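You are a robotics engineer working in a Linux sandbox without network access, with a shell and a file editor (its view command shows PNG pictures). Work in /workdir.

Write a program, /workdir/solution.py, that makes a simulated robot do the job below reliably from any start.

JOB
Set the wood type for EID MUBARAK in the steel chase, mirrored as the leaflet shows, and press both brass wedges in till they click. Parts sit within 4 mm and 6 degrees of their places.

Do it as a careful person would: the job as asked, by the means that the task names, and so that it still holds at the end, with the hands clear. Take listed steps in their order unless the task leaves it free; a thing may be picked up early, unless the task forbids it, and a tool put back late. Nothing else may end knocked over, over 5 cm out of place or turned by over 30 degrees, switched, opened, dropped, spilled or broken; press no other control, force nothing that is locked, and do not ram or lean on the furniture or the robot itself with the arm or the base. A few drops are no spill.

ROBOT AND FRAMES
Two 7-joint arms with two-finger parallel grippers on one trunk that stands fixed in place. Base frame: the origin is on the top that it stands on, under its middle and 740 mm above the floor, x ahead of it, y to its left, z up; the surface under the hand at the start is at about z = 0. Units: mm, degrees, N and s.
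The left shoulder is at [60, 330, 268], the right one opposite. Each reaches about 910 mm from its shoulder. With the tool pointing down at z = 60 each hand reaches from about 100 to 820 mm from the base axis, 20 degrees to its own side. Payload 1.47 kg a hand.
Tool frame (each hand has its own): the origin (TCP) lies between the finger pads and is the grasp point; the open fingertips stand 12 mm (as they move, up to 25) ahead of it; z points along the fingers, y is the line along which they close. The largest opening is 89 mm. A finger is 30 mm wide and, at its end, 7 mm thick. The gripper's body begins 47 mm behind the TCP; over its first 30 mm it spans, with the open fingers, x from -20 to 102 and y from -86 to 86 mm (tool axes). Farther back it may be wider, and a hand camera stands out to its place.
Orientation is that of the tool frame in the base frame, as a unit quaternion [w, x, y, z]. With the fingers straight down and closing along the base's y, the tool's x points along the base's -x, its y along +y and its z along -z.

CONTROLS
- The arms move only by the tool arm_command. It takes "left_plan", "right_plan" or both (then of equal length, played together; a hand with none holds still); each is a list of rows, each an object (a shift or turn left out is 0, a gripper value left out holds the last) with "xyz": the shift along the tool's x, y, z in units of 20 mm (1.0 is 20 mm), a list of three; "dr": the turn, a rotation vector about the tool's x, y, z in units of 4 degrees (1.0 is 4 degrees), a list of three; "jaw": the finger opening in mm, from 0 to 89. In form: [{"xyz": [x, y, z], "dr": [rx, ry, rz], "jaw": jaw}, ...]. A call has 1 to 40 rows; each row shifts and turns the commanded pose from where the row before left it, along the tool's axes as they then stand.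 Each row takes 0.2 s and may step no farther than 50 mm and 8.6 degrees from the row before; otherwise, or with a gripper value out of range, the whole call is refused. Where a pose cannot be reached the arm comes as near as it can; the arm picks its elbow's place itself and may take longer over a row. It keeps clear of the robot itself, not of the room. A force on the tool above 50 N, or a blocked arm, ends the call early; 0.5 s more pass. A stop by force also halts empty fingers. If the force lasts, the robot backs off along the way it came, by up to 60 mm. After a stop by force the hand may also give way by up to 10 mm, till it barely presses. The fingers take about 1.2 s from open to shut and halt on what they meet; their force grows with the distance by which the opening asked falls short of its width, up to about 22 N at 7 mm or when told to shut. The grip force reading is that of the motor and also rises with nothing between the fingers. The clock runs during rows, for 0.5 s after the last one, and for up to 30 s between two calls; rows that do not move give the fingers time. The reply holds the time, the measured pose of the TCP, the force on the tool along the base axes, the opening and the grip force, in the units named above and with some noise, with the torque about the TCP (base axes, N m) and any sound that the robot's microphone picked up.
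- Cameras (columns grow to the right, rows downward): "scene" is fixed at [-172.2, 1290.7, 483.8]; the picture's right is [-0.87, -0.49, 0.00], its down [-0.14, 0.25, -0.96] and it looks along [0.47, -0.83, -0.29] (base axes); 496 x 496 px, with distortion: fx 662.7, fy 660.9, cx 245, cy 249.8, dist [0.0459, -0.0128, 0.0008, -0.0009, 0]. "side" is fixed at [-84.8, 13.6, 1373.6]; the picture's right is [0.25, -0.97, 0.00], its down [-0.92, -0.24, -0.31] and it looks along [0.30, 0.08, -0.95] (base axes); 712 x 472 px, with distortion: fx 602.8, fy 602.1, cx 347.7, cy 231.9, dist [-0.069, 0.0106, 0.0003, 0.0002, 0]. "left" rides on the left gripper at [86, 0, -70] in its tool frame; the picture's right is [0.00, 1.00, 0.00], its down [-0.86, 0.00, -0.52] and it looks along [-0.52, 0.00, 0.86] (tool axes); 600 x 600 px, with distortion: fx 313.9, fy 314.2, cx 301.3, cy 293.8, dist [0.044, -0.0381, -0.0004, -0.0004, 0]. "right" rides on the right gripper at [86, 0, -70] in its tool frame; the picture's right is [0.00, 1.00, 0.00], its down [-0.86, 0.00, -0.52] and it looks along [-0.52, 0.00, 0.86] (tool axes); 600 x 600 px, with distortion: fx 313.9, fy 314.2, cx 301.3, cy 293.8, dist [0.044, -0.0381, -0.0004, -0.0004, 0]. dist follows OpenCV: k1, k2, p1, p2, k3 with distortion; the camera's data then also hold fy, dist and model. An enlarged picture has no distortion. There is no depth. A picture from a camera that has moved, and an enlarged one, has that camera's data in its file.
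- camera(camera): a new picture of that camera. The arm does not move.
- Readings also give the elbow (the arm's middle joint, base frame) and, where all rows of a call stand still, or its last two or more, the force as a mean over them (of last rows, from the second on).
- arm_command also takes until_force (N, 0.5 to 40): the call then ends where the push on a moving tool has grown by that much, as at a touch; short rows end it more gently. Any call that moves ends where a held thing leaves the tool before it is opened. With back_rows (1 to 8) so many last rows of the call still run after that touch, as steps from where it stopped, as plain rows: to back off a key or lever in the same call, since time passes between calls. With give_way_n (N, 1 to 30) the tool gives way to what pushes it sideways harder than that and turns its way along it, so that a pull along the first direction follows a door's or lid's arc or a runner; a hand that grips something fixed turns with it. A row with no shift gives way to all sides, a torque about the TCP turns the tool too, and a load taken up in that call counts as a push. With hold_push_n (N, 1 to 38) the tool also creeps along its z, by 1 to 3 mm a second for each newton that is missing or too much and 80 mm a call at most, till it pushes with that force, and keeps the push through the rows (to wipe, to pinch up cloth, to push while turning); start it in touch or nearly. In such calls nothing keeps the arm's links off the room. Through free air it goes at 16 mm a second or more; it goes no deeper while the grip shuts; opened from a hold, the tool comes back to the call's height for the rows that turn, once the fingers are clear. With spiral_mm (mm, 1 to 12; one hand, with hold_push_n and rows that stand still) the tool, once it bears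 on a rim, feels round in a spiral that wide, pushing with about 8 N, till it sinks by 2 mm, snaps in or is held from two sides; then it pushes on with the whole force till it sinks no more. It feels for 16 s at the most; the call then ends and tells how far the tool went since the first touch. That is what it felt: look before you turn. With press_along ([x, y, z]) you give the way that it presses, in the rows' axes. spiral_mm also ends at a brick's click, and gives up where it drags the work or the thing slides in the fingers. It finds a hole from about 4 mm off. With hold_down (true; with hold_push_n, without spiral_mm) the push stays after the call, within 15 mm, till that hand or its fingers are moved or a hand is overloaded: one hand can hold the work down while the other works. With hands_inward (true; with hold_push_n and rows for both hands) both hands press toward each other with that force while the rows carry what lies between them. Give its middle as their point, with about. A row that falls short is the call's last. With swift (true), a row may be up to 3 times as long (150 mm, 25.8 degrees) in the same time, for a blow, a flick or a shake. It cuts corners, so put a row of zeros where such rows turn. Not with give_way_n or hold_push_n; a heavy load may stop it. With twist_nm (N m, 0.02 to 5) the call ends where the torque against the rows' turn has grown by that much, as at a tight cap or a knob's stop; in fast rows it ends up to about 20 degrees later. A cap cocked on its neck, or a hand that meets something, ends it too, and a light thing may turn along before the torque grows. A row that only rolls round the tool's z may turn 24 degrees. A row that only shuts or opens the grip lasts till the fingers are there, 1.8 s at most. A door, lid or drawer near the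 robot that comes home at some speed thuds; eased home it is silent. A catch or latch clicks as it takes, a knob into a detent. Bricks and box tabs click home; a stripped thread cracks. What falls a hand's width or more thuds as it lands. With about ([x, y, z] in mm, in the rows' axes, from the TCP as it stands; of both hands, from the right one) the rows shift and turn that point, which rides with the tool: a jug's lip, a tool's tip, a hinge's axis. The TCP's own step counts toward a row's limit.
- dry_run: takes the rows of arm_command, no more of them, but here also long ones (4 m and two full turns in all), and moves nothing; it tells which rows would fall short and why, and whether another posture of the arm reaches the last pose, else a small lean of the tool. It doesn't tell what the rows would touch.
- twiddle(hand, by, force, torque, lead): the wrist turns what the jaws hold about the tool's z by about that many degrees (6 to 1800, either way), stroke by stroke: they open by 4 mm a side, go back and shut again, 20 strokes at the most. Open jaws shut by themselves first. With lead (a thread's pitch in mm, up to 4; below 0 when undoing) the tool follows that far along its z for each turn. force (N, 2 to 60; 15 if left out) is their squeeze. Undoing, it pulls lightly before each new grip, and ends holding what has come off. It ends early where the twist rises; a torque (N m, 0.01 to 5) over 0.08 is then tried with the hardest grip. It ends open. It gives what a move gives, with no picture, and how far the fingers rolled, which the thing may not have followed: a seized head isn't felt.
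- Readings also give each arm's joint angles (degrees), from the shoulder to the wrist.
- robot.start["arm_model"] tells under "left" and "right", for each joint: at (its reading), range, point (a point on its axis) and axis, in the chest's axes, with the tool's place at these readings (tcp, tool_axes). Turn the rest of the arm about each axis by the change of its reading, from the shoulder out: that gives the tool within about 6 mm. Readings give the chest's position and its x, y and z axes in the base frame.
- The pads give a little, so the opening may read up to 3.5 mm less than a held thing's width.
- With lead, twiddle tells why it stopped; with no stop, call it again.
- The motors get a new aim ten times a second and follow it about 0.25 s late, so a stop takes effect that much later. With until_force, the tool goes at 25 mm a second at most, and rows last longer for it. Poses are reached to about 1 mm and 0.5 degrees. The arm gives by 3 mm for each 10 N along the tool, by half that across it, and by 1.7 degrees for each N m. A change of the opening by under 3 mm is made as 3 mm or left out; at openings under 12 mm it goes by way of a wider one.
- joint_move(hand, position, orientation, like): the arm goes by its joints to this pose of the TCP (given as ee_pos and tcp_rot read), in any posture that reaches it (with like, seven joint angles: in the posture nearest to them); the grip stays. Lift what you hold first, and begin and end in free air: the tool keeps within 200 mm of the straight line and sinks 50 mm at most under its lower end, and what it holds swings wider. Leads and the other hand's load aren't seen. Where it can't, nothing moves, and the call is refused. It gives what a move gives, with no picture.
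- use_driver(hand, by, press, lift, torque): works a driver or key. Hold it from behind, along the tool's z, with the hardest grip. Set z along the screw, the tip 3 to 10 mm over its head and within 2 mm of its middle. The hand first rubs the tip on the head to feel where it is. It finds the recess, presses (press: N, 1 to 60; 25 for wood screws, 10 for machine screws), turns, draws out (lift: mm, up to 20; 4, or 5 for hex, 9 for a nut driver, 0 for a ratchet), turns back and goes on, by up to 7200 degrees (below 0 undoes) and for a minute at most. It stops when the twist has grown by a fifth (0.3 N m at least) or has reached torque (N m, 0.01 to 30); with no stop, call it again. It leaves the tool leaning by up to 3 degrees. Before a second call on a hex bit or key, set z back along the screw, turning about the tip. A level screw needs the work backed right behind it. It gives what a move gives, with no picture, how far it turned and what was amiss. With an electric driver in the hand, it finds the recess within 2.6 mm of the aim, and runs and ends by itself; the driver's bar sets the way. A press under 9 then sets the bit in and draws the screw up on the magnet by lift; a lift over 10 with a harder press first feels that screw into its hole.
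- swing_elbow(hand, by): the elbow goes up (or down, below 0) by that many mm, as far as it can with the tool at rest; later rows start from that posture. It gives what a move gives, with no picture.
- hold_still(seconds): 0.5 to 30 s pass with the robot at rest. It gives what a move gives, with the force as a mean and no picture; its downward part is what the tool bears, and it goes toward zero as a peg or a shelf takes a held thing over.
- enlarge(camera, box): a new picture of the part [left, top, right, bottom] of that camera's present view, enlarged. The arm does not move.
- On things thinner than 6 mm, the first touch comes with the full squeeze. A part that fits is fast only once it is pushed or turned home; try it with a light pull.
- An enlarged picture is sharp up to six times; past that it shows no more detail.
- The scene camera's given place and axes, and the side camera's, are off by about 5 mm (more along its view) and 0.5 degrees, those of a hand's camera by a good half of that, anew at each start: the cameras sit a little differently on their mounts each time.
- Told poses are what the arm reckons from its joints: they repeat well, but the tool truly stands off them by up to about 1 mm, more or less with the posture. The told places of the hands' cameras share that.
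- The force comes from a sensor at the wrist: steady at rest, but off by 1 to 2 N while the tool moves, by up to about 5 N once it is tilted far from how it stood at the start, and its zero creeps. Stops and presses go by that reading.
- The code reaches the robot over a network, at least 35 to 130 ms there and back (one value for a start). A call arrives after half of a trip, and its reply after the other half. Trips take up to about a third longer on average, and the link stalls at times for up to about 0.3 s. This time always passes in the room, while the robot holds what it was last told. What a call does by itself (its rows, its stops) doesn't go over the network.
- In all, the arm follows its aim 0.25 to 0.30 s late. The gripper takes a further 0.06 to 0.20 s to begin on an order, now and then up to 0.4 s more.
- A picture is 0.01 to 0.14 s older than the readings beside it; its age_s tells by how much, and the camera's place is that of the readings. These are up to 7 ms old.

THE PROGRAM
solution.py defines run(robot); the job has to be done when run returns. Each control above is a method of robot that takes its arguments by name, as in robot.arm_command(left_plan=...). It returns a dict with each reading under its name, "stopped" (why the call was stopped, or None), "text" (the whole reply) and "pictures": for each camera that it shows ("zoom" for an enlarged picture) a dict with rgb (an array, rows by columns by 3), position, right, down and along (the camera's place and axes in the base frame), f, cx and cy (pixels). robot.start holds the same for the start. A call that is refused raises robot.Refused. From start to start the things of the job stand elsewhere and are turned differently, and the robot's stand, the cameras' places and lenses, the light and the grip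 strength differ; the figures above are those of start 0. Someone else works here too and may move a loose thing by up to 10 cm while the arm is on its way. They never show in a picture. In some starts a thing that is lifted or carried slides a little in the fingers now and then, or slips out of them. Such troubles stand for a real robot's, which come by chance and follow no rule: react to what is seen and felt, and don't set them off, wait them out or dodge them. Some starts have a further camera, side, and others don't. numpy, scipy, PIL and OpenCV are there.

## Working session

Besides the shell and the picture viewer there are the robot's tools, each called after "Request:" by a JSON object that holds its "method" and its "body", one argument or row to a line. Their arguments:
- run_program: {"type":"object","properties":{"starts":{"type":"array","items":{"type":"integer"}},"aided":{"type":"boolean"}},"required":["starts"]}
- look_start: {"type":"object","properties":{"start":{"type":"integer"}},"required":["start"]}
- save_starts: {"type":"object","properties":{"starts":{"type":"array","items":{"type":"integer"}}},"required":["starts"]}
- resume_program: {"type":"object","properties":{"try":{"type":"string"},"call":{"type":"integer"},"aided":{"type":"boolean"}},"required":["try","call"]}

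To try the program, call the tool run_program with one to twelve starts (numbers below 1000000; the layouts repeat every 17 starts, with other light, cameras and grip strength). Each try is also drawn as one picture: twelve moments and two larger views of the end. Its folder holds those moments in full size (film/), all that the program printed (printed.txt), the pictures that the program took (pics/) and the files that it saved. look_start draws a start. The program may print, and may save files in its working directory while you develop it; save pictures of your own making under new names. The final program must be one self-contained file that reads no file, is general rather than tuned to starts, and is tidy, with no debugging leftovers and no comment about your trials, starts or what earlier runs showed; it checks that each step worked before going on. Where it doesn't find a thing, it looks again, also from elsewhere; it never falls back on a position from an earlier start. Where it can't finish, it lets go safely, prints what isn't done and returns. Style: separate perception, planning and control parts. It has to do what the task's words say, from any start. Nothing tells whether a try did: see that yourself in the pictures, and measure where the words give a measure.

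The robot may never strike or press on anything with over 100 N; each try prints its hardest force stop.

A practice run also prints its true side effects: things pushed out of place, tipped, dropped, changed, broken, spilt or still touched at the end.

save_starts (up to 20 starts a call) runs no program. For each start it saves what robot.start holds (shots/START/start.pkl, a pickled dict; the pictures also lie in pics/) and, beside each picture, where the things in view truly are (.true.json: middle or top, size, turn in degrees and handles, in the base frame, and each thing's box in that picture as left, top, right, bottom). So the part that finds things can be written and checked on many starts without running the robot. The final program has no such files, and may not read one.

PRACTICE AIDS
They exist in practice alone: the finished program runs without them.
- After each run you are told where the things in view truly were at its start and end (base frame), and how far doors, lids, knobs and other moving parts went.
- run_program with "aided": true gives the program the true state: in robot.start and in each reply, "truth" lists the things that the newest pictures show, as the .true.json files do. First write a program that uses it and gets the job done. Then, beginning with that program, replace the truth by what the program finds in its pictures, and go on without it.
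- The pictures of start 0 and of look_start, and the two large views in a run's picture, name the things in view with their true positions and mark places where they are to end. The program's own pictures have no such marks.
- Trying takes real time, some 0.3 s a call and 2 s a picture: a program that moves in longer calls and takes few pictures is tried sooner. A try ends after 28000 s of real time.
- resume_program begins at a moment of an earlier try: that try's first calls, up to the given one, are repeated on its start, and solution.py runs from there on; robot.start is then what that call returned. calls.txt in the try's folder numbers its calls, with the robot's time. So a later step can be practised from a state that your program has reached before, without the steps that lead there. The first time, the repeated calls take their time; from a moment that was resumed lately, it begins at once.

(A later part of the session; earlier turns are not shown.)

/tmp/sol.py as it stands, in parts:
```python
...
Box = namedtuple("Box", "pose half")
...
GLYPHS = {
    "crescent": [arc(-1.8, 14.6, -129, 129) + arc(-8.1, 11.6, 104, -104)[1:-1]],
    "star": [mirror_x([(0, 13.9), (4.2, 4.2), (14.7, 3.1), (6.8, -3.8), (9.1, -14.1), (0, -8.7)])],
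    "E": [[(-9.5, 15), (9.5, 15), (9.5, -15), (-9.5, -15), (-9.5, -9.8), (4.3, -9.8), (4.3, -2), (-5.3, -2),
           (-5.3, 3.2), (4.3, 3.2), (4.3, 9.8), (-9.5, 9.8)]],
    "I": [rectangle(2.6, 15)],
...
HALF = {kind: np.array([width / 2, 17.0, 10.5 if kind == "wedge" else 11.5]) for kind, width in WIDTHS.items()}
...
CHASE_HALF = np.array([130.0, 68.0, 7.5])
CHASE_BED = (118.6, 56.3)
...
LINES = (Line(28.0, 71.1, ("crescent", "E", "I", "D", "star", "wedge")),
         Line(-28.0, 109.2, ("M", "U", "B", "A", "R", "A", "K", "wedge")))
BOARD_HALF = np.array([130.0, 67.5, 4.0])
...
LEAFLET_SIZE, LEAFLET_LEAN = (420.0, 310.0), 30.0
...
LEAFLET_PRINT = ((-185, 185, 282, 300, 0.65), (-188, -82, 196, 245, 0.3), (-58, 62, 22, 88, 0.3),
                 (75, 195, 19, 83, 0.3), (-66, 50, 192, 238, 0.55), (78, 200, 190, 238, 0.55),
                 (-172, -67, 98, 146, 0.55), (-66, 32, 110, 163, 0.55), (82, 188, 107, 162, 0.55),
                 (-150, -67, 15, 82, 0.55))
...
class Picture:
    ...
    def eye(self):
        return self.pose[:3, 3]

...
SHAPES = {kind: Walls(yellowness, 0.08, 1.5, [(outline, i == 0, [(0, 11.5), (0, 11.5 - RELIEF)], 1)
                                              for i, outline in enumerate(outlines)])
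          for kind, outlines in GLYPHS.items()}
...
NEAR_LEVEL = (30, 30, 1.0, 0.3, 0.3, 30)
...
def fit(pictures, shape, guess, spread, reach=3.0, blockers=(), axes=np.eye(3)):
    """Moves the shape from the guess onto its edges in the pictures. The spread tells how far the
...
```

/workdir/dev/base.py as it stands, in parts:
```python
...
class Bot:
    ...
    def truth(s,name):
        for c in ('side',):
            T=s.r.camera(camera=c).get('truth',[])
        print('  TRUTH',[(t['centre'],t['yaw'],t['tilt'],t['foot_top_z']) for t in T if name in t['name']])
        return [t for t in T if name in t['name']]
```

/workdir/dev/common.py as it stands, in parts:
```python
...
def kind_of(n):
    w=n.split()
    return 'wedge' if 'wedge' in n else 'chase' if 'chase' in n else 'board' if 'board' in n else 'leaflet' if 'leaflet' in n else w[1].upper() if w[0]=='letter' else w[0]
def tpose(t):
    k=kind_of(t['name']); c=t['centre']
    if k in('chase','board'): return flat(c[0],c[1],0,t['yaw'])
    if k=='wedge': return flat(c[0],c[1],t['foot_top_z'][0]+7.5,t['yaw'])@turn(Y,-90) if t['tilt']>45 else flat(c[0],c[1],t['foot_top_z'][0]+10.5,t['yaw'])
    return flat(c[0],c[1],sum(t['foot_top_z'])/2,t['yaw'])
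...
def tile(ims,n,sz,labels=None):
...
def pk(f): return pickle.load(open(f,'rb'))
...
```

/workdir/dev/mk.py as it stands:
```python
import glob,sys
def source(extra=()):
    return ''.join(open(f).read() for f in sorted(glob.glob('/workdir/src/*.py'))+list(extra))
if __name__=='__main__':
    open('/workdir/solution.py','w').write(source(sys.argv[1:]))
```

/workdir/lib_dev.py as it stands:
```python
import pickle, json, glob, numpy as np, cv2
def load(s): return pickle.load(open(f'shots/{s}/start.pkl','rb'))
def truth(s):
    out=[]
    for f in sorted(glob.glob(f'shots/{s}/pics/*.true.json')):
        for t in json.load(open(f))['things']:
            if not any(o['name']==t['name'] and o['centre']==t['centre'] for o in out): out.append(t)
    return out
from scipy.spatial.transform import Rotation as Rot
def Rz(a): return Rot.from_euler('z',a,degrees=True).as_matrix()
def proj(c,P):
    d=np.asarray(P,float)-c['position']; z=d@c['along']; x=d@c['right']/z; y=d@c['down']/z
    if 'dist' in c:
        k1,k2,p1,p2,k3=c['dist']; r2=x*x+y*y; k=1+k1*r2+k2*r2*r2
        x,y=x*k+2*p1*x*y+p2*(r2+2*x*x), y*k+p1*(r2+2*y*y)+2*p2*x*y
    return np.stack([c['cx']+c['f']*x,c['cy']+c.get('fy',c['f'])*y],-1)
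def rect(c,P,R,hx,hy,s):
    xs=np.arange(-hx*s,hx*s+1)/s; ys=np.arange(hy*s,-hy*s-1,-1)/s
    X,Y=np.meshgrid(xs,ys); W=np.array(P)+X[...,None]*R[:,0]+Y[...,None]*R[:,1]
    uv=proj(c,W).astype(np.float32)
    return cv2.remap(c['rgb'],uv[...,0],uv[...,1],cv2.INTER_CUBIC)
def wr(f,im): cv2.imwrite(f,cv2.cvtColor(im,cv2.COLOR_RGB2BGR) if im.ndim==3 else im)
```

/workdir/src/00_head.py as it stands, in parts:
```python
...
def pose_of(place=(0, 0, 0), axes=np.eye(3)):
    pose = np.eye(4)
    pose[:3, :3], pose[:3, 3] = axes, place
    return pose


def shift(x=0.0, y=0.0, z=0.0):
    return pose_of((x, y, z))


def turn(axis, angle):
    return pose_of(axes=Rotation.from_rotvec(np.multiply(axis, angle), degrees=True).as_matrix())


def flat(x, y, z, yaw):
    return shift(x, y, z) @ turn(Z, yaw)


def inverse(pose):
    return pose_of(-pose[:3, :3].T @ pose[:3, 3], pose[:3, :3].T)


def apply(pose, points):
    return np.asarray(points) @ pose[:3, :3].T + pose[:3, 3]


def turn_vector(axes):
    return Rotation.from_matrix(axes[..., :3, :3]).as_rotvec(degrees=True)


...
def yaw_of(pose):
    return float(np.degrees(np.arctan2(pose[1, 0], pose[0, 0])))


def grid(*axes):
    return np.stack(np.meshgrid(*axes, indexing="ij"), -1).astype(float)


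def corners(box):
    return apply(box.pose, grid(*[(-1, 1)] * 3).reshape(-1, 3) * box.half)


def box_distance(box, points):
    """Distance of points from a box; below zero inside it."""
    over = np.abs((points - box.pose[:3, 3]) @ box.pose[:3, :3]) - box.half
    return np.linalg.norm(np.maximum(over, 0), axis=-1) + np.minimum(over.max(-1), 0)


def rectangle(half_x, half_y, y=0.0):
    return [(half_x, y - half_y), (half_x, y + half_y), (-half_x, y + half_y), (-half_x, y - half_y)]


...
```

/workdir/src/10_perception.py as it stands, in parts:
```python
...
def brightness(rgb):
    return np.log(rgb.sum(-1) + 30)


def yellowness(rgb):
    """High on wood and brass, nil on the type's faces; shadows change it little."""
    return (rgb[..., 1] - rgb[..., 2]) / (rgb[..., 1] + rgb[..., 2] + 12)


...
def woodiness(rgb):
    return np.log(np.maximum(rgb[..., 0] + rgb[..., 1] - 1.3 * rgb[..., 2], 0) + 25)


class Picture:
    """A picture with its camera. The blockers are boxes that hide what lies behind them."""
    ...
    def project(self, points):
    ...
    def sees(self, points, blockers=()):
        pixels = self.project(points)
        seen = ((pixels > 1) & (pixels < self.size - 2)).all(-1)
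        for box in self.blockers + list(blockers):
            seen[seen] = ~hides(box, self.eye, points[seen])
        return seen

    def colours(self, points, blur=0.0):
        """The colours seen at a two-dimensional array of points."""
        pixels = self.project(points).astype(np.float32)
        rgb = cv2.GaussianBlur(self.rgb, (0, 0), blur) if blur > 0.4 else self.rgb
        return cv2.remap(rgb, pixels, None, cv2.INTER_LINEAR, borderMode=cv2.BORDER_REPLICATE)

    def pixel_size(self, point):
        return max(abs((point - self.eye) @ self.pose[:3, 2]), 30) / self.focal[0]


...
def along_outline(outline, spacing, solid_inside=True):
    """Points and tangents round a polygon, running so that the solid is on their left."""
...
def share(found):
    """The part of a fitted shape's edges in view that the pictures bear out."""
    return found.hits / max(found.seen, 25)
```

View /workdir/pics/a.png

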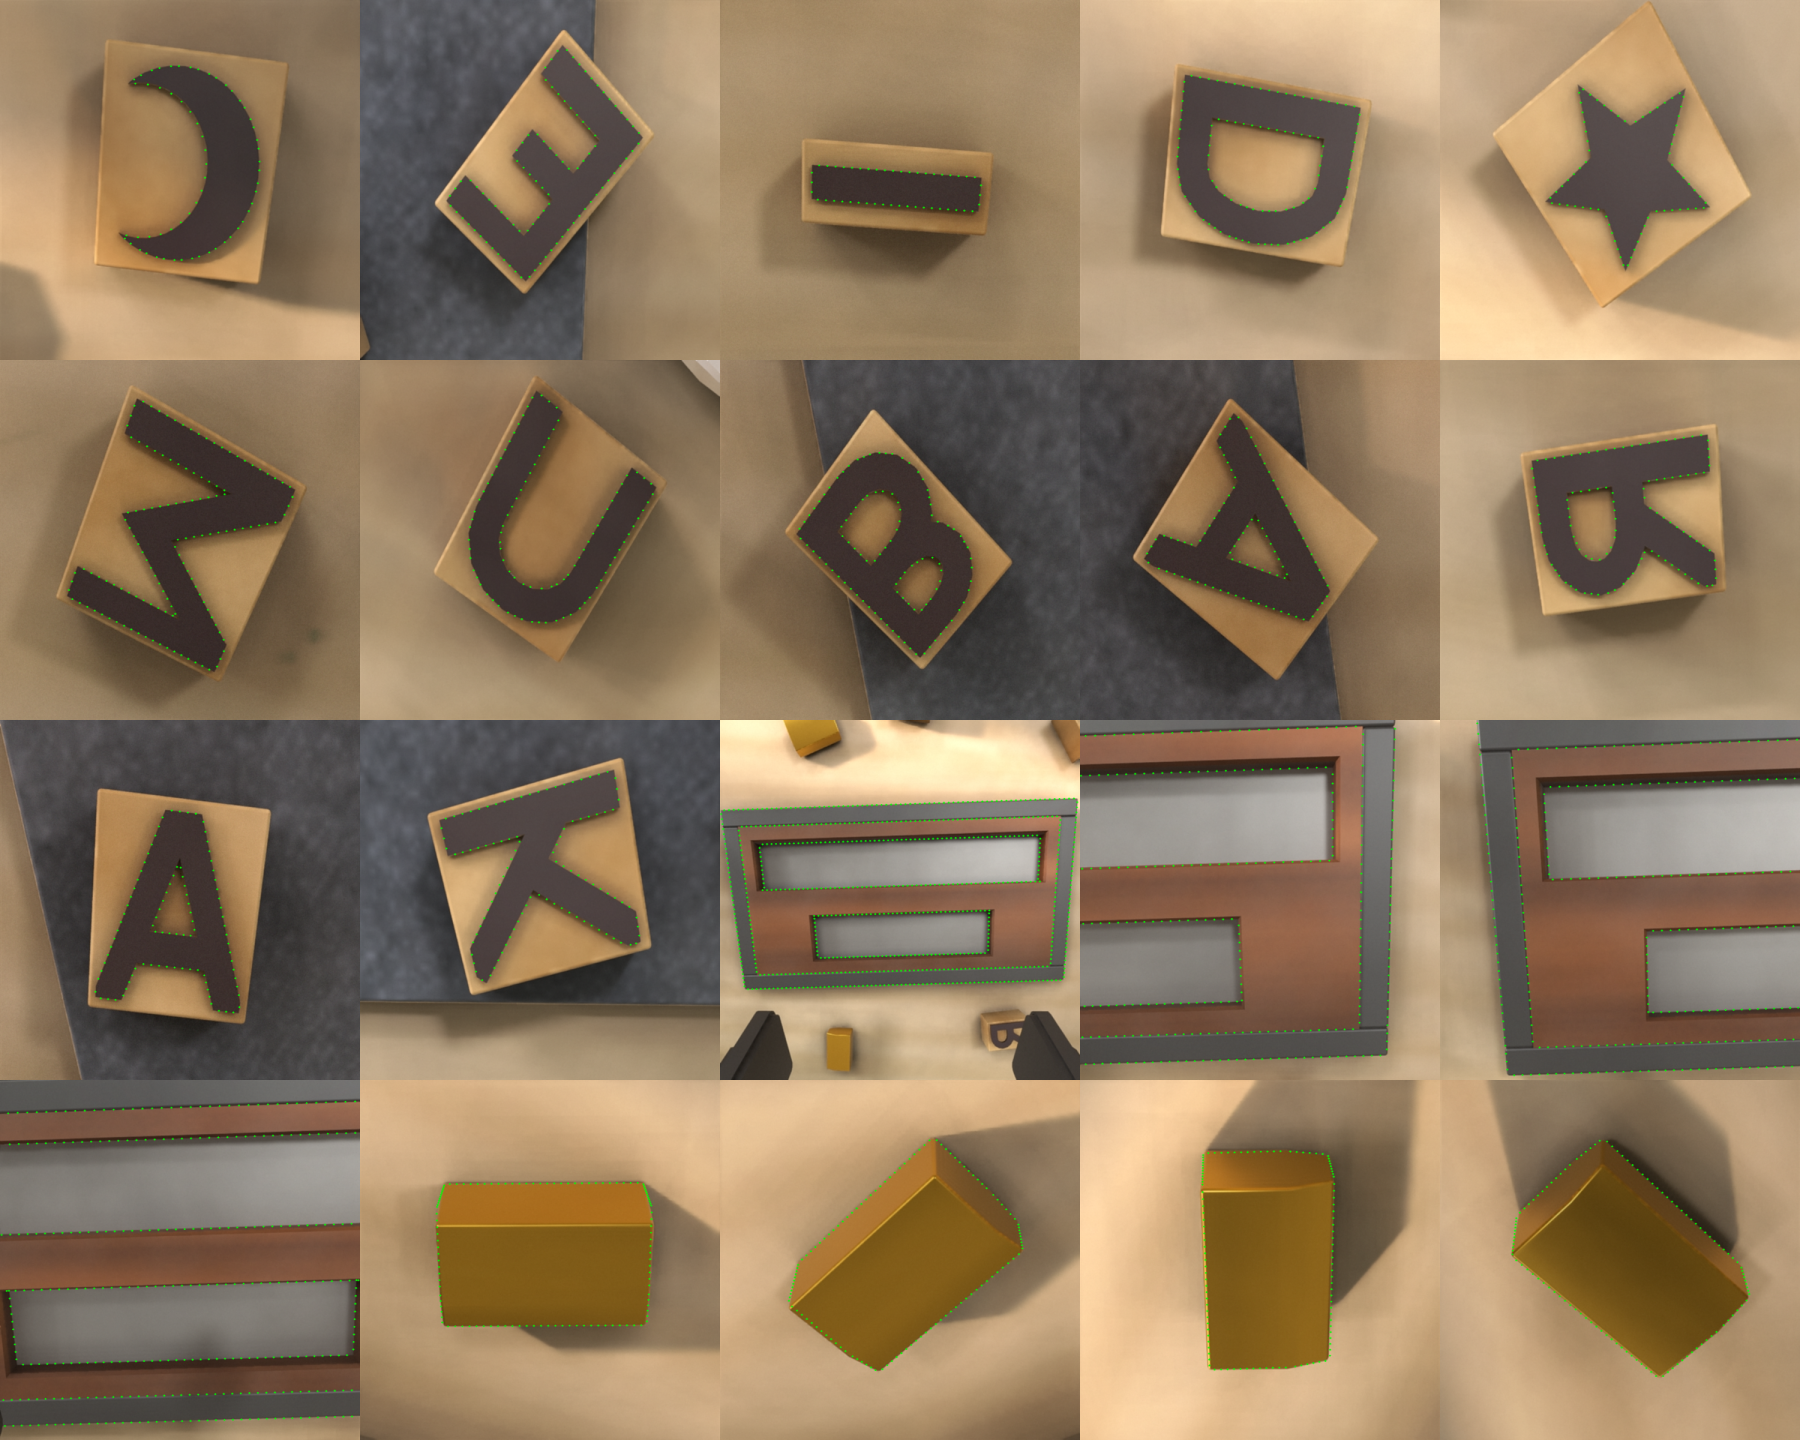

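```bash
cd /workdir; cat > src/11_finding.py <<'E'


# ---- Finding the large things ----

TABLE_STEP = 8.0
TABLE = grid(np.arange(-80, 1200, TABLE_STEP), np.arange(-880, 960, TABLE_STEP), [0.0])[:, :, 0]


def agreement(picture, measure, points, values, yaws, mask=True):
    """For each yaw and place on the table: how well a pattern of values at points agrees with the picture."""
    rim = int(np.linalg.norm(points[:, :2], axis=1).max() / TABLE_STEP) + 2
    layers = {}
    for z in np.unique(points[:, 2]):
        level = TABLE + z * Z
        seen = (picture.sees(level) & mask).astype(np.float32)
        value = measure(picture.colours(level, TABLE_STEP * picture.focal[0] / 1500)) * seen
        layers[z] = np.pad([seen, value, value ** 2], ((0, 0), (rim, rim), (rim, rim)))
    rows, columns = TABLE.shape[:2]
    scores = []
    for yaw in yaws:
        cells = np.round(apply(turn(Z, yaw), points)[:, :2] / TABLE_STEP).astype(int) + rim
        sums = {value: np.zeros((3, rows, columns), np.float32) for value in np.unique(values)}
        for (i, j), z, value in zip(cells, points[:, 2], values):
            sums[value] += layers[z][:, i:i + rows, j:j + columns]
        count, total, squares = sum(sums.values())
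        count = np.maximum(count, 1)
        product = sum(value * part[1] for value, part in sums.items())
        pattern = sum(value * part[0] for value, part in sums.items())
        scatter = np.maximum(squares / count - (total / count) ** 2, 0) + 1e-3
        scores.append((product - pattern * total / count) / np.sqrt(scatter))
    return np.array(scores) / (len(values) * values.std())


def best_place(scores, yaws):
    k, i, j = np.unravel_index(scores.argmax(), scores.shape)
    return flat(*TABLE[i, j], yaws[k]), float(scores[k, i, j])


def leaflet_pattern(spacing):
    width, height = LEAFLET_SIZE
    across, up = grid(np.arange(6 - width / 2, width / 2, 1.3 * spacing), np.arange(14, height, spacing)).reshape(-1, 2).T
    values = np.zeros(len(up))
    for left, right, bottom, top, shade in LEAFLET_PRINT:
        values[(across > left) & (across < right) & (up > bottom) & (up < top)] = np.log(shade)
    lean = np.radians(LEAFLET_LEAN)
    return np.column_stack([across, up * np.sin(lean), up * np.cos(lean)]), values


def find_leaflet(pictures):
    """The leaflet's pose and how well its print matches, from 0 to 1."""
    yaws = np.arange(-165, -14, 7.5)
    scores = sum(np.maximum(agreement(p, brightness, *leaflet_pattern(23), yaws), 0) ** 2 for p in pictures)
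    pose, _ = best_place(scores, yaws)
    points, values = leaflet_pattern(8)

    def matches(candidate):
        placed = apply(candidate, points)
        shades = [(brightness(p.colours(placed[None]))[0], p.sees(placed)) for p in pictures]
        return np.array([np.corrcoef(shade[seen], values[seen])[0, 1] * np.sqrt(seen.mean()) if seen.mean() > 0.2 else 0
                         for shade, seen in shades])

    for size in (6, 6, 3, 3):
        steps = grid(*[(-size, 0, size)] * 3).reshape(-1, 3)
        pose = max((pose @ flat(x, y, 0, yaw / 2.5) for x, y, yaw in steps),
                   key=lambda candidate: np.sum(np.maximum(matches(candidate), 0) ** 2))
    return pose, float(matches(pose).max())


def find_chase(pictures, mask):
    """A fit of the chase, or None."""
    points = grid((-126, -112, -90, -45, 0, 45, 90, 112, 126), (-63, -28, 0, 28, 63), [12]).reshape(-1, 3)
    in_slot = np.any([(points[:, 1] == line.y) & (np.abs(points[:, 0]) < line.half_length) for line in LINES], 0)
    in_bed = (np.abs(points[:, :2]) < CHASE_BED).all(1) & ~in_slot
    around = along_outline(rectangle(*CHASE_HALF[:2] + 14), 36)[0] + 12 * Z
    yaws = np.arange(0, 360, 6)
    scores = sum(agreement(p, warmth, points, in_bed * 1.0, yaws, mask).clip(0)
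                 * agreement(p, woodiness, np.vstack([points, around]),
                             np.r_[np.zeros(len(points)), np.ones(len(around))], yaws, mask).clip(0)
                 for p in pictures)
    fits = []
    for _ in range(3):
        guess, _ = best_place(scores, yaws)
        scores[:, np.linalg.norm(TABLE - guess[:3, 3], axis=-1) < 20] = 0
        fits += [fit(pictures, SHAPES["chase"], guess @ turn(Z, yaw), NEAR_LEVEL, 12.0) for yaw in (0, 180)]
    best = max(fits, key=lambda found: found.hits)
    return best if share(best) > 0.45 and best.hits > 200 else None


def find_boards(pictures, mask):
    inside = grid(np.linspace(-120, 120, 6), (-58, 0, 58), [8]).reshape(-1, 3)
    around = along_outline(rectangle(*BOARD_HALF[:2] + 12), 45)[0] + 8 * Z
    yaws = np.arange(0, 180, 6)
    scores = sum(agreement(p, warmth, np.vstack([inside, around]), np.r_[np.zeros(len(inside)), np.ones(len(around))],
                           yaws, mask).clip(0) ** 2 for p in pictures)
    boards = []
    for _ in range(4):
        found = fit(pictures, SHAPES["board"], best_place(scores, yaws)[0], NEAR_LEVEL, 12.0)
        scores[:, box_distance(Box(found.pose, BOARD_HALF), TABLE) < 50] = 0
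        if share(found) > 0.45 and len(boards) < 2:
            boards.append(found.pose)
    return boards


# ---- Finding the type and the wedges ----

PATCH_STEP, PATCH_CELLS = 2.0, 21
TYPE_YAWS = np.arange(0, 360, 12)


def type_templates():
    """For each kind and yaw: a block's face as weights that add up to nil, and the cells that it covers."""
    faces, covers, fine = [], [], 8
    for (kind, outlines), yaw in itertools.product(GLYPHS.items(), TYPE_YAWS):
        drawn = []
        for polygons in (outlines, [rectangle(max(HALF[kind][0], 8.0), 17.5)]):
            canvas = np.zeros((PATCH_CELLS * fine,) * 2, np.float32)
            turned = [np.array(polygon) @ turn(Z, yaw)[:2, :2].T for polygon in polygons]
            cv2.fillPoly(canvas, [np.int32((p[:, ::-1] / PATCH_STEP + PATCH_CELLS / 2) * fine) for p in turned], 1.0)
            drawn.append(cv2.resize(canvas, (PATCH_CELLS,) * 2, interpolation=cv2.INTER_AREA))
        glyph, cover = cv2.GaussianBlur(drawn[0], (0, 0), 0.5).ravel(), drawn[1].ravel()
        centred = np.average(glyph, weights=cover) - glyph
        faces.append(cover * centred / np.sqrt(np.sum(cover * centred ** 2) * cover.sum()))
        covers.append(cover / cover.sum())
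    return np.array(faces).T, np.array(covers).T


TYPE_FACES, TYPE_COVERS = type_templates()


def match_type(picture, level, wanted):
    """The cells of a level grid that may hold a glyph, and their match with each kind at each yaw."""
    blur = 0.4 * PATCH_STEP / picture.pixel_size(level[wanted].mean(0))
    view = woodiness(picture.colours(level, blur))
    view -= view.mean()
    busy = cv2.blur(view ** 2, (13, 13)) - cv2.blur(view, (13, 13)) ** 2 > 0.08 ** 2
    windows = np.lib.stride_tricks.sliding_window_view(np.pad(view, PATCH_CELLS // 2, "edge"), (PATCH_CELLS,) * 2)
    patches = windows[wanted & busy].reshape(-1, PATCH_CELLS ** 2)
    scatter = np.maximum(patches ** 2 @ TYPE_COVERS - (patches @ TYPE_COVERS) ** 2, 0) + 0.08 ** 2
    return level[wanted & busy], (patches @ TYPE_FACES / np.sqrt(scatter)).reshape(-1, len(GLYPHS), len(TYPE_YAWS))


def level_grid(places, z, step):
    low, high = places.min(0) - 24, places.max(0) + 24
    return grid(np.arange(low[0], high[0], step), np.arange(low[1], high[1], step), [z])[:, :, 0]


def cells_of(places):
    return tuple(np.clip(np.round((places[..., k] - TABLE[0, 0, k]) / TABLE_STEP).astype(int), 0, TABLE.shape[k] - 1)
                 for k in (0, 1))


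def spot_type(picture, mask):
    """Places over the masked cells of the table that look like a glyph, the likeliest first."""
    level = level_grid(TABLE[mask], 26.0, PATCH_STEP)
    places, matches = match_type(picture, level, mask[cells_of(level)])
    scores = (matches.max(2) - 0.08 * (np.array(list(GLYPHS)) == "I")).max(1, initial=0)
    spots = []
    while scores.size and scores.max() > 0.55:
        spots.append((float(scores.max()), places[scores.argmax()]))
        scores[np.linalg.norm(places - spots[-1][1], axis=1) < 21] = 0
    return spots


def spot_brass(picture, mask):
    """Places over the masked cells of the table that have the colour and size of a wedge."""
    level = level_grid(TABLE[mask], 11.0, 1.5)
    rgb, wanted = picture.colours(level, 0.8), mask[cells_of(level)]
    yellow = yellowness(rgb)
    brass = (yellow > np.percentile(yellow[wanted], 70) + 0.22) & (rgb[..., 1] > 0.6 * rgb[..., 0])
    brass = cv2.morphologyEx((brass & picture.sees(level)).astype(np.uint8), cv2.MORPH_OPEN, np.ones((5, 5)))
    count, labels = cv2.connectedComponents(brass)
    blobs = [labels == k for k in range(1, count)]
    return sorted(((float(yellow[blob].mean()), level[blob].mean(0)) for blob in blobs
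                   if 200 < blob.sum() * 1.5 ** 2 < 2500 and wanted[blob].mean() > 0.3), key=lambda spot: -spot[0])
E
cat > dev/p2.py <<'E'
from common import *
ims=[];labs=[]
FING=[Box(shift(0,s*60,-15),np.array([16,22,30.])) for s in (-1,1)]+[Box(shift(0,0,-100),np.array([22,55,53.]))]
def pics(d,names):
    out=[]
    for c in names:
        b=[]
        if c in('left','right'):
            q=d[c+'_tcp_rot']; T=pose_of(d[c+'_ee_pos'],Rotation.from_quat(np.roll(q,-1)).as_matrix()); b=[Box(T@x.pose,x.half) for x in FING]
        out.append(Picture(d['pictures'][c],blockers=b))
    return out
if __name__=='__main__':
  for s in range(17):
    d=load(s); T=truth(s); L=[t for t in T if 'leaflet' in t['name']]
    tr=flat(*L[0]['centre'][:2],0,L[0]['yaw'])@shift(0,-98.6,0) if L else None
    for names in (('scene','left','right','side'),('scene','left','right')):
        t0=time.time(); P=pics(d,names); p,m=find_leaflet(P); print(s,len(names),p[:2,3],round(yaw_of(p),1),round(m,2),'' if tr is None else (tr[:2,3],L[0]['yaw']),round(time.time()-t0,1))
    im=P[0].rgb.astype(np.uint8).copy(); pts,v=leaflet_pattern(12)
    for u,vv in zip(P[0].project(apply(p,pts)),v): cv2.circle(im,(int(u[0]),int(u[1])),1,(255,0,0) if vv<0 else (0,0,255),-1)
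    ims.append(im);labs.append(s)
  wr('pics/a.png',tile(ims,5,380,labs))
E
python3 dev/p2.py
```

```text
0 4 [517. 190.] -90.0 0.68  1.1
0 3 [514. 184.] -88.8 0.64  0.8
1 4 [536.  96.] -90.0 0.74 (array([520.4,  90. ]), -90.0) 1.0
1 3 [536.  96.] -90.0 0.74 (array([520.4,  90. ]), -90.0) 0.7
2 4 [525. -13.] -90.0 0.68  0.9
2 3 [525. -10.] -90.0 0.65  0.7
3 4 [514.01  -4.75] -91.2 0.57 (array([520.4, -10. ]), -90.0) 0.9
3 3 [517.  -8.] -90.0 0.61 (array([520.4, -10. ]), -90.0) 0.7
4 4 [512. -16.] -90.0 0.72 (array([516.4, -13. ]), -90.0) 1.0
4 3 [512. -16.] -90.0 0.72 (array([516.4, -13. ]), -90.0) 0.8
5 4 [475.  97.] -91.2 0.58  1.0
5 3 [475.12  96.87] -91.2 0.58  0.8
6 4 [523. 115.] -90.0 0.58 (array([517.42, 110.28]), -89.0) 1.0
6 3 [523. 115.] -90.0 0.58 (array([517.42, 110.28]), -89.0) 0.7
7 4 [517.  -8.] -90.0 0.68  0.9
7 3 [517.  -8.] -90.0 0.68  0.7
8 4 [645.88 189.88] -135.0 0.8 (array([643.28, 190.72]), -135.0) 0.9
8 3 [658.34 202.17] -135.0 0.77 (array([643.28, 190.72]), -135.0) 0.7
9 4 [523. 150.] -91.2 0.62  0.9
9 3 [520. 153.] -91.2 0.66  0.7
10 4 [511.1  16.7] -86.1 0.55  1.0
10 3 [511.39  10.7 ] -87.3 0.62  0.9
11 4 [526. -11.] -90.0 0.67  1.1
11 3 [525. -10.] -90.0 0.66  0.8
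12 4 [644.24 195.76] -135.0 0.79  1.0
12 3 [644.24 196.24] -135.0 0.76  0.8
13 4 [520. 193.] -90.0 0.63  1.0
13 3 [520. 190.] -90.0 0.65  0.8
14 4 [518. 192.] -88.8 0.55 (array([518.42, 191.28]), -89.0) 1.0
14 3 [512. 186.] -90.0 0.64 (array([518.42, 191.28]), -89.0) 0.8
15 4 [498.88 219.13] -92.4 0.65 (array([503.54, 223.16]), -93.0) 1.1
15 3 [630.09 734.11] -96.3 0.4 (array([503.54, 223.16]), -93.0) 0.8
16 4 [512. -27.] -90.0 0.65  1.1
16 3 [512. -27.] -90.0 0.65  0.9
```

View /workdir/pics/a.png

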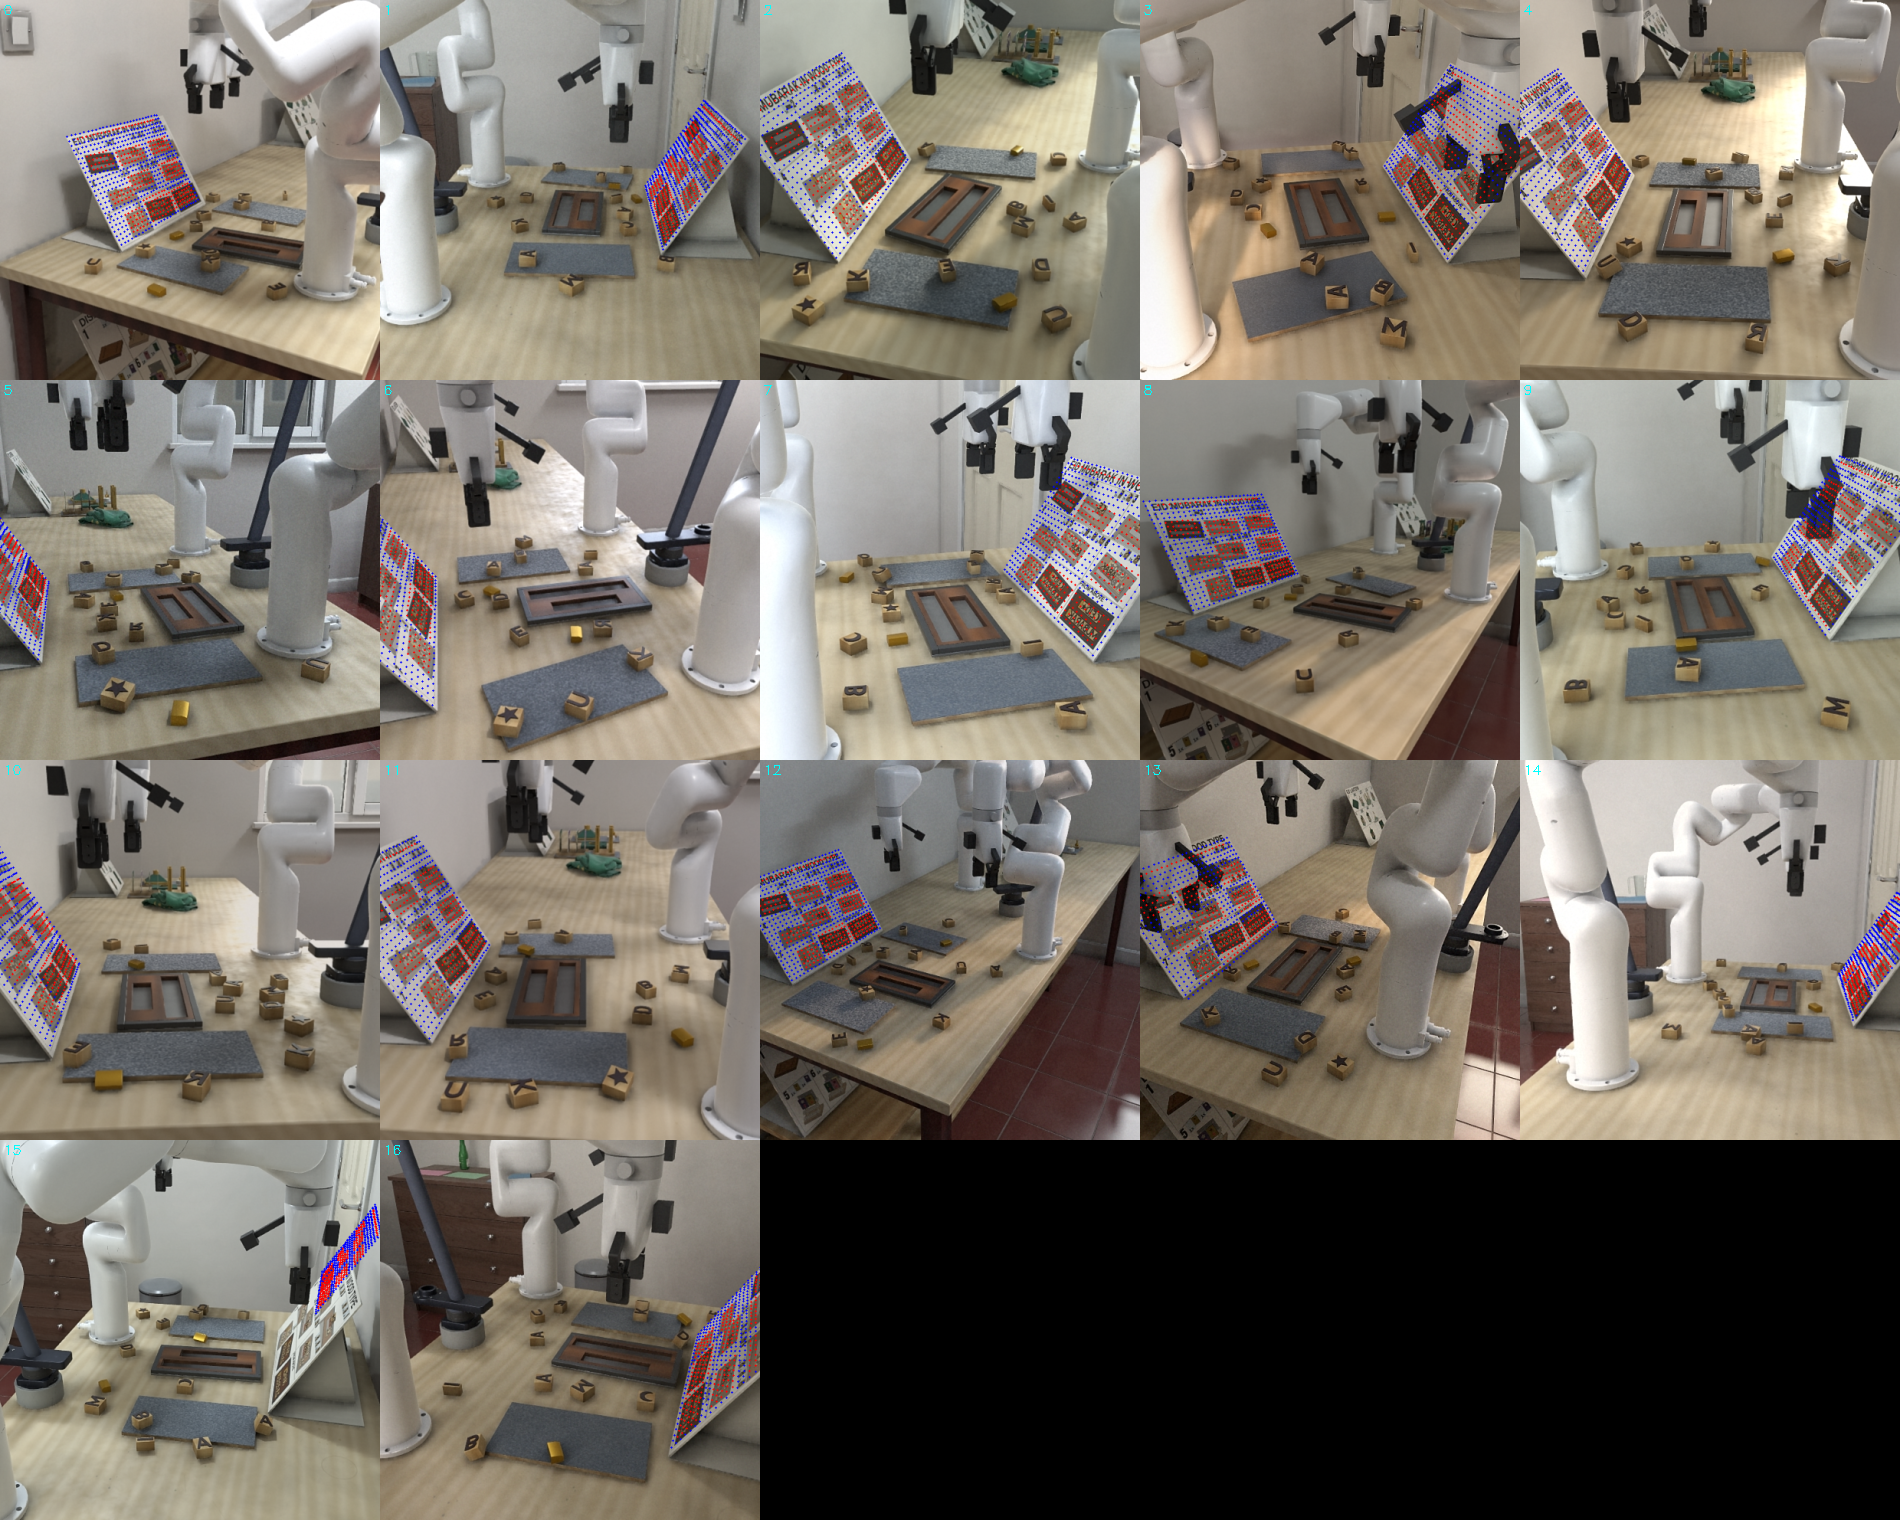

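```bash
cd /workdir; cat > dev/p3.py <<'E'
from common import *
from p2 import pics
import os
if not os.path.exists('dev/leafs.pkl'):
    pickle.dump([find_leaflet(pics(load(s),('scene','left','right','side')))[0] for s in range(17)],open('dev/leafs.pkl','wb'))
LF=pk('dev/leafs.pkl')
pos=[];neg=[];bp=[];bn=[]
for s in range(17):
    d=load(s); T=truth(s); L=LF[s]; loc=apply(inverse(L),TABLE)
    mask=(loc[...,1]<190)&~((np.abs(loc[...,0])<215)&(loc[...,1]>-5))
    ch=[tpose(t) for t in T if 'chase' in t['name']][0]
    P=pics(d,('left','right'))
    t0=time.time(); f=find_chase(P,mask); t1=time.time()
    m2=mask&(box_distance(Box(ch,CHASE_HALF),TABLE)>5)
    bs=find_boards(P,m2); t2=time.time()
    print(s,'chase',None if f is None else (f.pose[:3,3]-ch[:3,3],turn_vector(f.pose@ch.T)[2].round(1),round(share(f),2),int(f.hits)),'boards',[(b[:2,3],round(yaw_of(b))) for b in bs],[(t['centre'][:2],t['yaw']) for t in T if 'board' in t['name']],round(t1-t0,1),round(t2-t1,1))
    for p in P:
        ray=TABLE-p.eye; m=m2&p.sees(TABLE+26*Z)&(np.hypot(ray[...,0],ray[...,1])<1.0*(p.eye[2]-26))
        t0=time.time(); sp=spot_type(p,m); t1=time.time(); br=spot_brass(p,m)
        used=set();ub=set()
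        for t in T:
            k=kind_of(t['name'])
            if k not in HALF: continue
            c=np.array(t['centre']); 
            S,U=(br,ub) if k=='wedge' else (sp,used)
            j=[i for i,(sc,x) in enumerate(S) if np.linalg.norm(x[:2]-c[:2])<15]; U|=set(j)
            if not all(m[cells_of(c+o)] for o in np.array([[20,0,0],[-20,0,0],[0,20,0],[0,-20,0]])): continue
            (bp if k=='wedge' else pos).append((round(S[j[0]][0],2) if j else 0,k,s,int(p.eye[2]),t['tilt']))
        neg+=[(round(sc,2),s,x[:2]) for i,(sc,x) in enumerate(sp) if i not in used]; bn+=[(round(sc,2),s,x[:2]) for i,(sc,x) in enumerate(br) if i not in ub]
print(t1-t0,len(pos),sorted(pos)[:25]); print(np.percentile([p[0] for p in pos],[10,25,50,75])); print(len(neg),sorted(neg,key=lambda a:-a[0])[:25]); print(sorted(bp)); print(bn)
E
python3 dev/p3.py
```

```text
0 chase (array([ 0.28, -0.86, -5.11]), np.float64(-0.1), 0.81, 617) boards [(array([356.92, 400.37]), 0), (array([344.17, -40.1 ]), -2)] [([347.0, -40.0], -91.0)] 0.7 0.1
1 chase None boards [(array([ 329.04, -152.56]), 1), (array([354.1 , 363.17]), 168)] [] 0.6 0.1
2 chase (array([ 5.48, -1.3 , -6.29]), np.float64(-0.2), 0.77, 1012) boards [(array([348.05, 218.71]), 0), (array([ 353.05, -253.44]), 4)] [([350.0, -253.0], -87.0)] 0.7 0.1
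3 chase (array([-1.35,  0.11, -0.03]), np.float64(0.0), 0.81, 393) boards [(array([342.34, 261.99]), -1)] [] 0.5 0.1
4 chase (array([ 1.13, -1.14, -0.03]), np.float64(-0.2), 0.49, 508) boards [(array([ 348.83, -239.7 ]), 0), (array([339.63, 218.8 ]), 0)] [] 0.6 0.1
5 chase (array([-1.31, -0.98, -0.73]), np.float64(-0.0), 0.6, 342) boards [(array([294.98, 366.65]), 0), (array([296.23, -89.9 ]), 0)] [([295.0, -88.0], -90.0)] 0.6 0.1
6 chase (array([ 2.62, -1.84, -3.43]), np.float64(-0.6), 0.72, 263) boards [(array([ 344.8 , -138.26]), 0), (array([351.03, 332.98]), 11)] [] 0.6 0.1
7 chase (array([-5.02,  1.3 ,  1.11]), np.float64(0.2), 0.55, 453) boards [(array([377.36, 236.75]), 0), (array([ 340.92, -236.7 ]), 0)] [([377.0, 239.0], -90.0)] 0.6 0.1
8 chase (array([-0.37, -0.4 , -2.45]), np.float64(-0.0), 0.8, 692) boards [(array([718.6 , 487.04]), 134), (array([294.95, 154.9 ]), 122)] [] 0.6 0.1
9 chase (array([-1.24,  2.32, -1.7 ]), np.float64(0.4), 0.73, 668) boards [(array([343.45, 321.24]), 0)] [([309.0, -122.0], -90.0)] 0.6 0.1
10 chase (array([-0.77, -4.97,  1.39]), np.float64(-0.8), 0.76, 811) boards [(array([ 345.57, -238.07]), 0)] [([345.0, -238.0], -90.0)] 0.6 0.2
11 chase (array([-1.64, -0.86,  1.51]), np.float64(-0.1), 0.71, 599) boards [(array([343.74, 219.16]), 0), (array([ 390.69, -232.24]), 3)] [([366.0, -231.0], -87.0)] 0.6 0.2
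12 chase (array([ 1.41, -0.44, -0.81]), np.float64(-0.1), 0.51, 470) boards [(array([681.28, 475.07]), 135)] [([377.0, 138.0], -139.0)] 0.6 0.1
13 chase (array([ 0.76,  0.  , -0.96]), np.float64(-0.1), 0.55, 411) boards [(array([336.5 , 403.39]), 0)] [([341.0, 405.0], -90.0)] 0.6 0.1
14 chase (array([-0.06,  4.75, -3.56]), np.float64(0.6), 0.61, 714) boards [(array([346.8 , -41.01]), 0), (array([342.41, 422.15]), 0)] [] 0.7 0.1
15 chase None boards [(array([344.23, 413.04]), 0)] [] 0.6 0.1
16 chase (array([-3.7 ,  1.63,  2.86]), np.float64(0.3), 0.72, 840) boards [(array([ 350.44, -244.28]), 6), (array([342.08, 218.93]), 0)] [([354.0, -246.0], -84.0)] 0.6 0.2
0.04561877250671387 127 [(0, 'I', 14, 395, 0), (0.61, 'I', 7, 359, 0), (0.64, 'D', 16, 393, 22), (0.65, 'E', 2, 407, 0), (0.69, 'K', 0, 418, 0), (0.73, 'E', 7, 324, 0), (0.74, 'B', 6, 345, 0), (0.76, 'I', 1, 333, 0), (0.76, 'I', 3, 311, 0), (0.77, 'D', 9, 385, 0), (0.77, 'I', 10, 340, 0), (0.77, 'I', 11, 315, 0), (0.77, 'R', 14, 355, 0), (0.78, 'I', 0, 408, 0), (0.78, 'I', 8, 357, 0), (0.78, 'K', 15, 418, 0), (0.79, 'U', 4, 338, 17), (0.8, 'B', 3, 311, 0), (0.8, 'U', 1, 333, 0), (0.81, 'D', 5, 404, 0), (0.81, 'I', 13, 403, 0), (0.81, 'M', 0, 408, 0), (0.82, 'A', 15, 366, 20), (0.82, 'K', 13, 307, 0), (0.83, 'A', 6, 345, 0)]
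[0.78 0.83 0.87 0.9 ]
269 [(0.7, 5, array([314., 476.])), (0.68, 2, array([ 294., -278.])), (0.68, 14, array([ 394., -104.])), (0.66, 1, array([528., -10.])), (0.66, 1, array([528., -34.])), (0.66, 1, array([528., -56.])), (0.66, 8, array([418., 288.])), (0.66, 8, array([456., 256.])), (0.66, 9, array([494., 322.])), (0.66, 10, array([ 416., -182.])), (0.65, 0, array([348., 506.])), (0.65, 1, array([428., 260.])), (0.65, 1, array([532., -64.])), (0.65, 1, array([528., -24.])), (0.65, 1, array([528., -78.])), (0.65, 3, array([ 326., -142.])), (0.65, 5, array([326.,  58.])), (0.65, 6, array([290., 202.])), (0.65, 8, array([440., 270.])), (0.65, 9, array([396., 422.])), (0.65, 10, array([322., 300.])), (0.65, 11, array([610., 212.])), (0.65, 14, array([238., 104.])), (0.65, 15, array([ 392., -120.])), (0.64, 2, array([188., -56.]))]
[(0.41, 'wedge', 5, 391, 90), (0.42, 'wedge', 5, 404, 90), (0.43, 'wedge', 5, 404, 90), (0.43, 'wedge', 10, 346, 59), (0.44, 'wedge', 4, 413, 90), (0.44, 'wedge', 6, 345, 90), (0.44, 'wedge', 11, 315, 90), (0.44, 'wedge', 11, 407, 90), (0.44, 'wedge', 14, 355, 90), (0.44, 'wedge', 14, 395, 90), (0.45, 'wedge', 10, 340, 90), (0.45, 'wedge', 14, 355, 90), (0.46, 'wedge', 0, 418, 90), (0.46, 'wedge', 6, 329, 90), (0.46, 'wedge', 9, 385, 87), (0.46, 'wedge', 12, 360, 90), (0.47, 'wedge', 1, 333, 90), (0.47, 'wedge', 1, 333, 90), (0.47, 'wedge', 13, 307, 90), (0.47, 'wedge', 16, 393, 100), (0.48, 'wedge', 0, 408, 90), (0.48, 'wedge', 0, 418, 90), (0.48, 'wedge', 2, 407, 90), (0.48, 'wedge', 8, 418, 90), (0.48, 'wedge', 13, 403, 90), (0.49, 'wedge', 3, 336, 90), (0.49, 'wedge', 16, 346, 90), (0.5, 'wedge', 8, 357, 90)]
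[]
```

```bash
cd /workdir; cat > dev/p4.py <<'E'
from common import *
ims=[]
for s,c in ((0,'left'),(2,'right'),(3,'left'),(8,'right'),(14,'left'),(5,'right')):
    d=load(s); P=Picture(d['pictures'][c]); q=d[c+'_tcp_rot']; T=pose_of(d[c+'_ee_pos'],Rotation.from_quat(np.roll(q,-1)).as_matrix())
    print(inverse(T)@P.pose,d[c+'_opening']) if s<3 else 0
    im=cv2.resize((255*(P.rgb/255)**.7).astype(np.uint8),None,fx=3,fy=3,interpolation=cv2.INTER_CUBIC)
    for sd in(-1,1):
        for u in (P.project(apply(T,corners(Box(shift(0,sd*47.9,12.5-15),np.array([15,3.5,15])))))+.5)*3: cv2.circle(im,(int(u[0]),int(u[1])),3,(0,255,0),-1)
    ims.append(im[960:1560,300:1500])
wr('pics/a.png',cv2.resize(np.vstack([np.hstack(ims[i:i+2]) for i in (0,2,4)]),None,fx=.75,fy=.75,interpolation=cv2.INTER_AREA))
E
python3 dev/p4.py
```

```text
[[ -0.    -0.86  -0.52  86.7 ]
 [  1.    -0.    -0.     1.1 ]
 [ -0.    -0.52   0.86 -70.2 ]
 [  0.     0.     0.     1.  ]] 88.8
[[ -0.    -0.86  -0.52  86.2 ]
 [  1.    -0.    -0.    -0.2 ]
 [  0.    -0.52   0.86 -69.3 ]
 [  0.     0.     0.     1.  ]] 88.9
```

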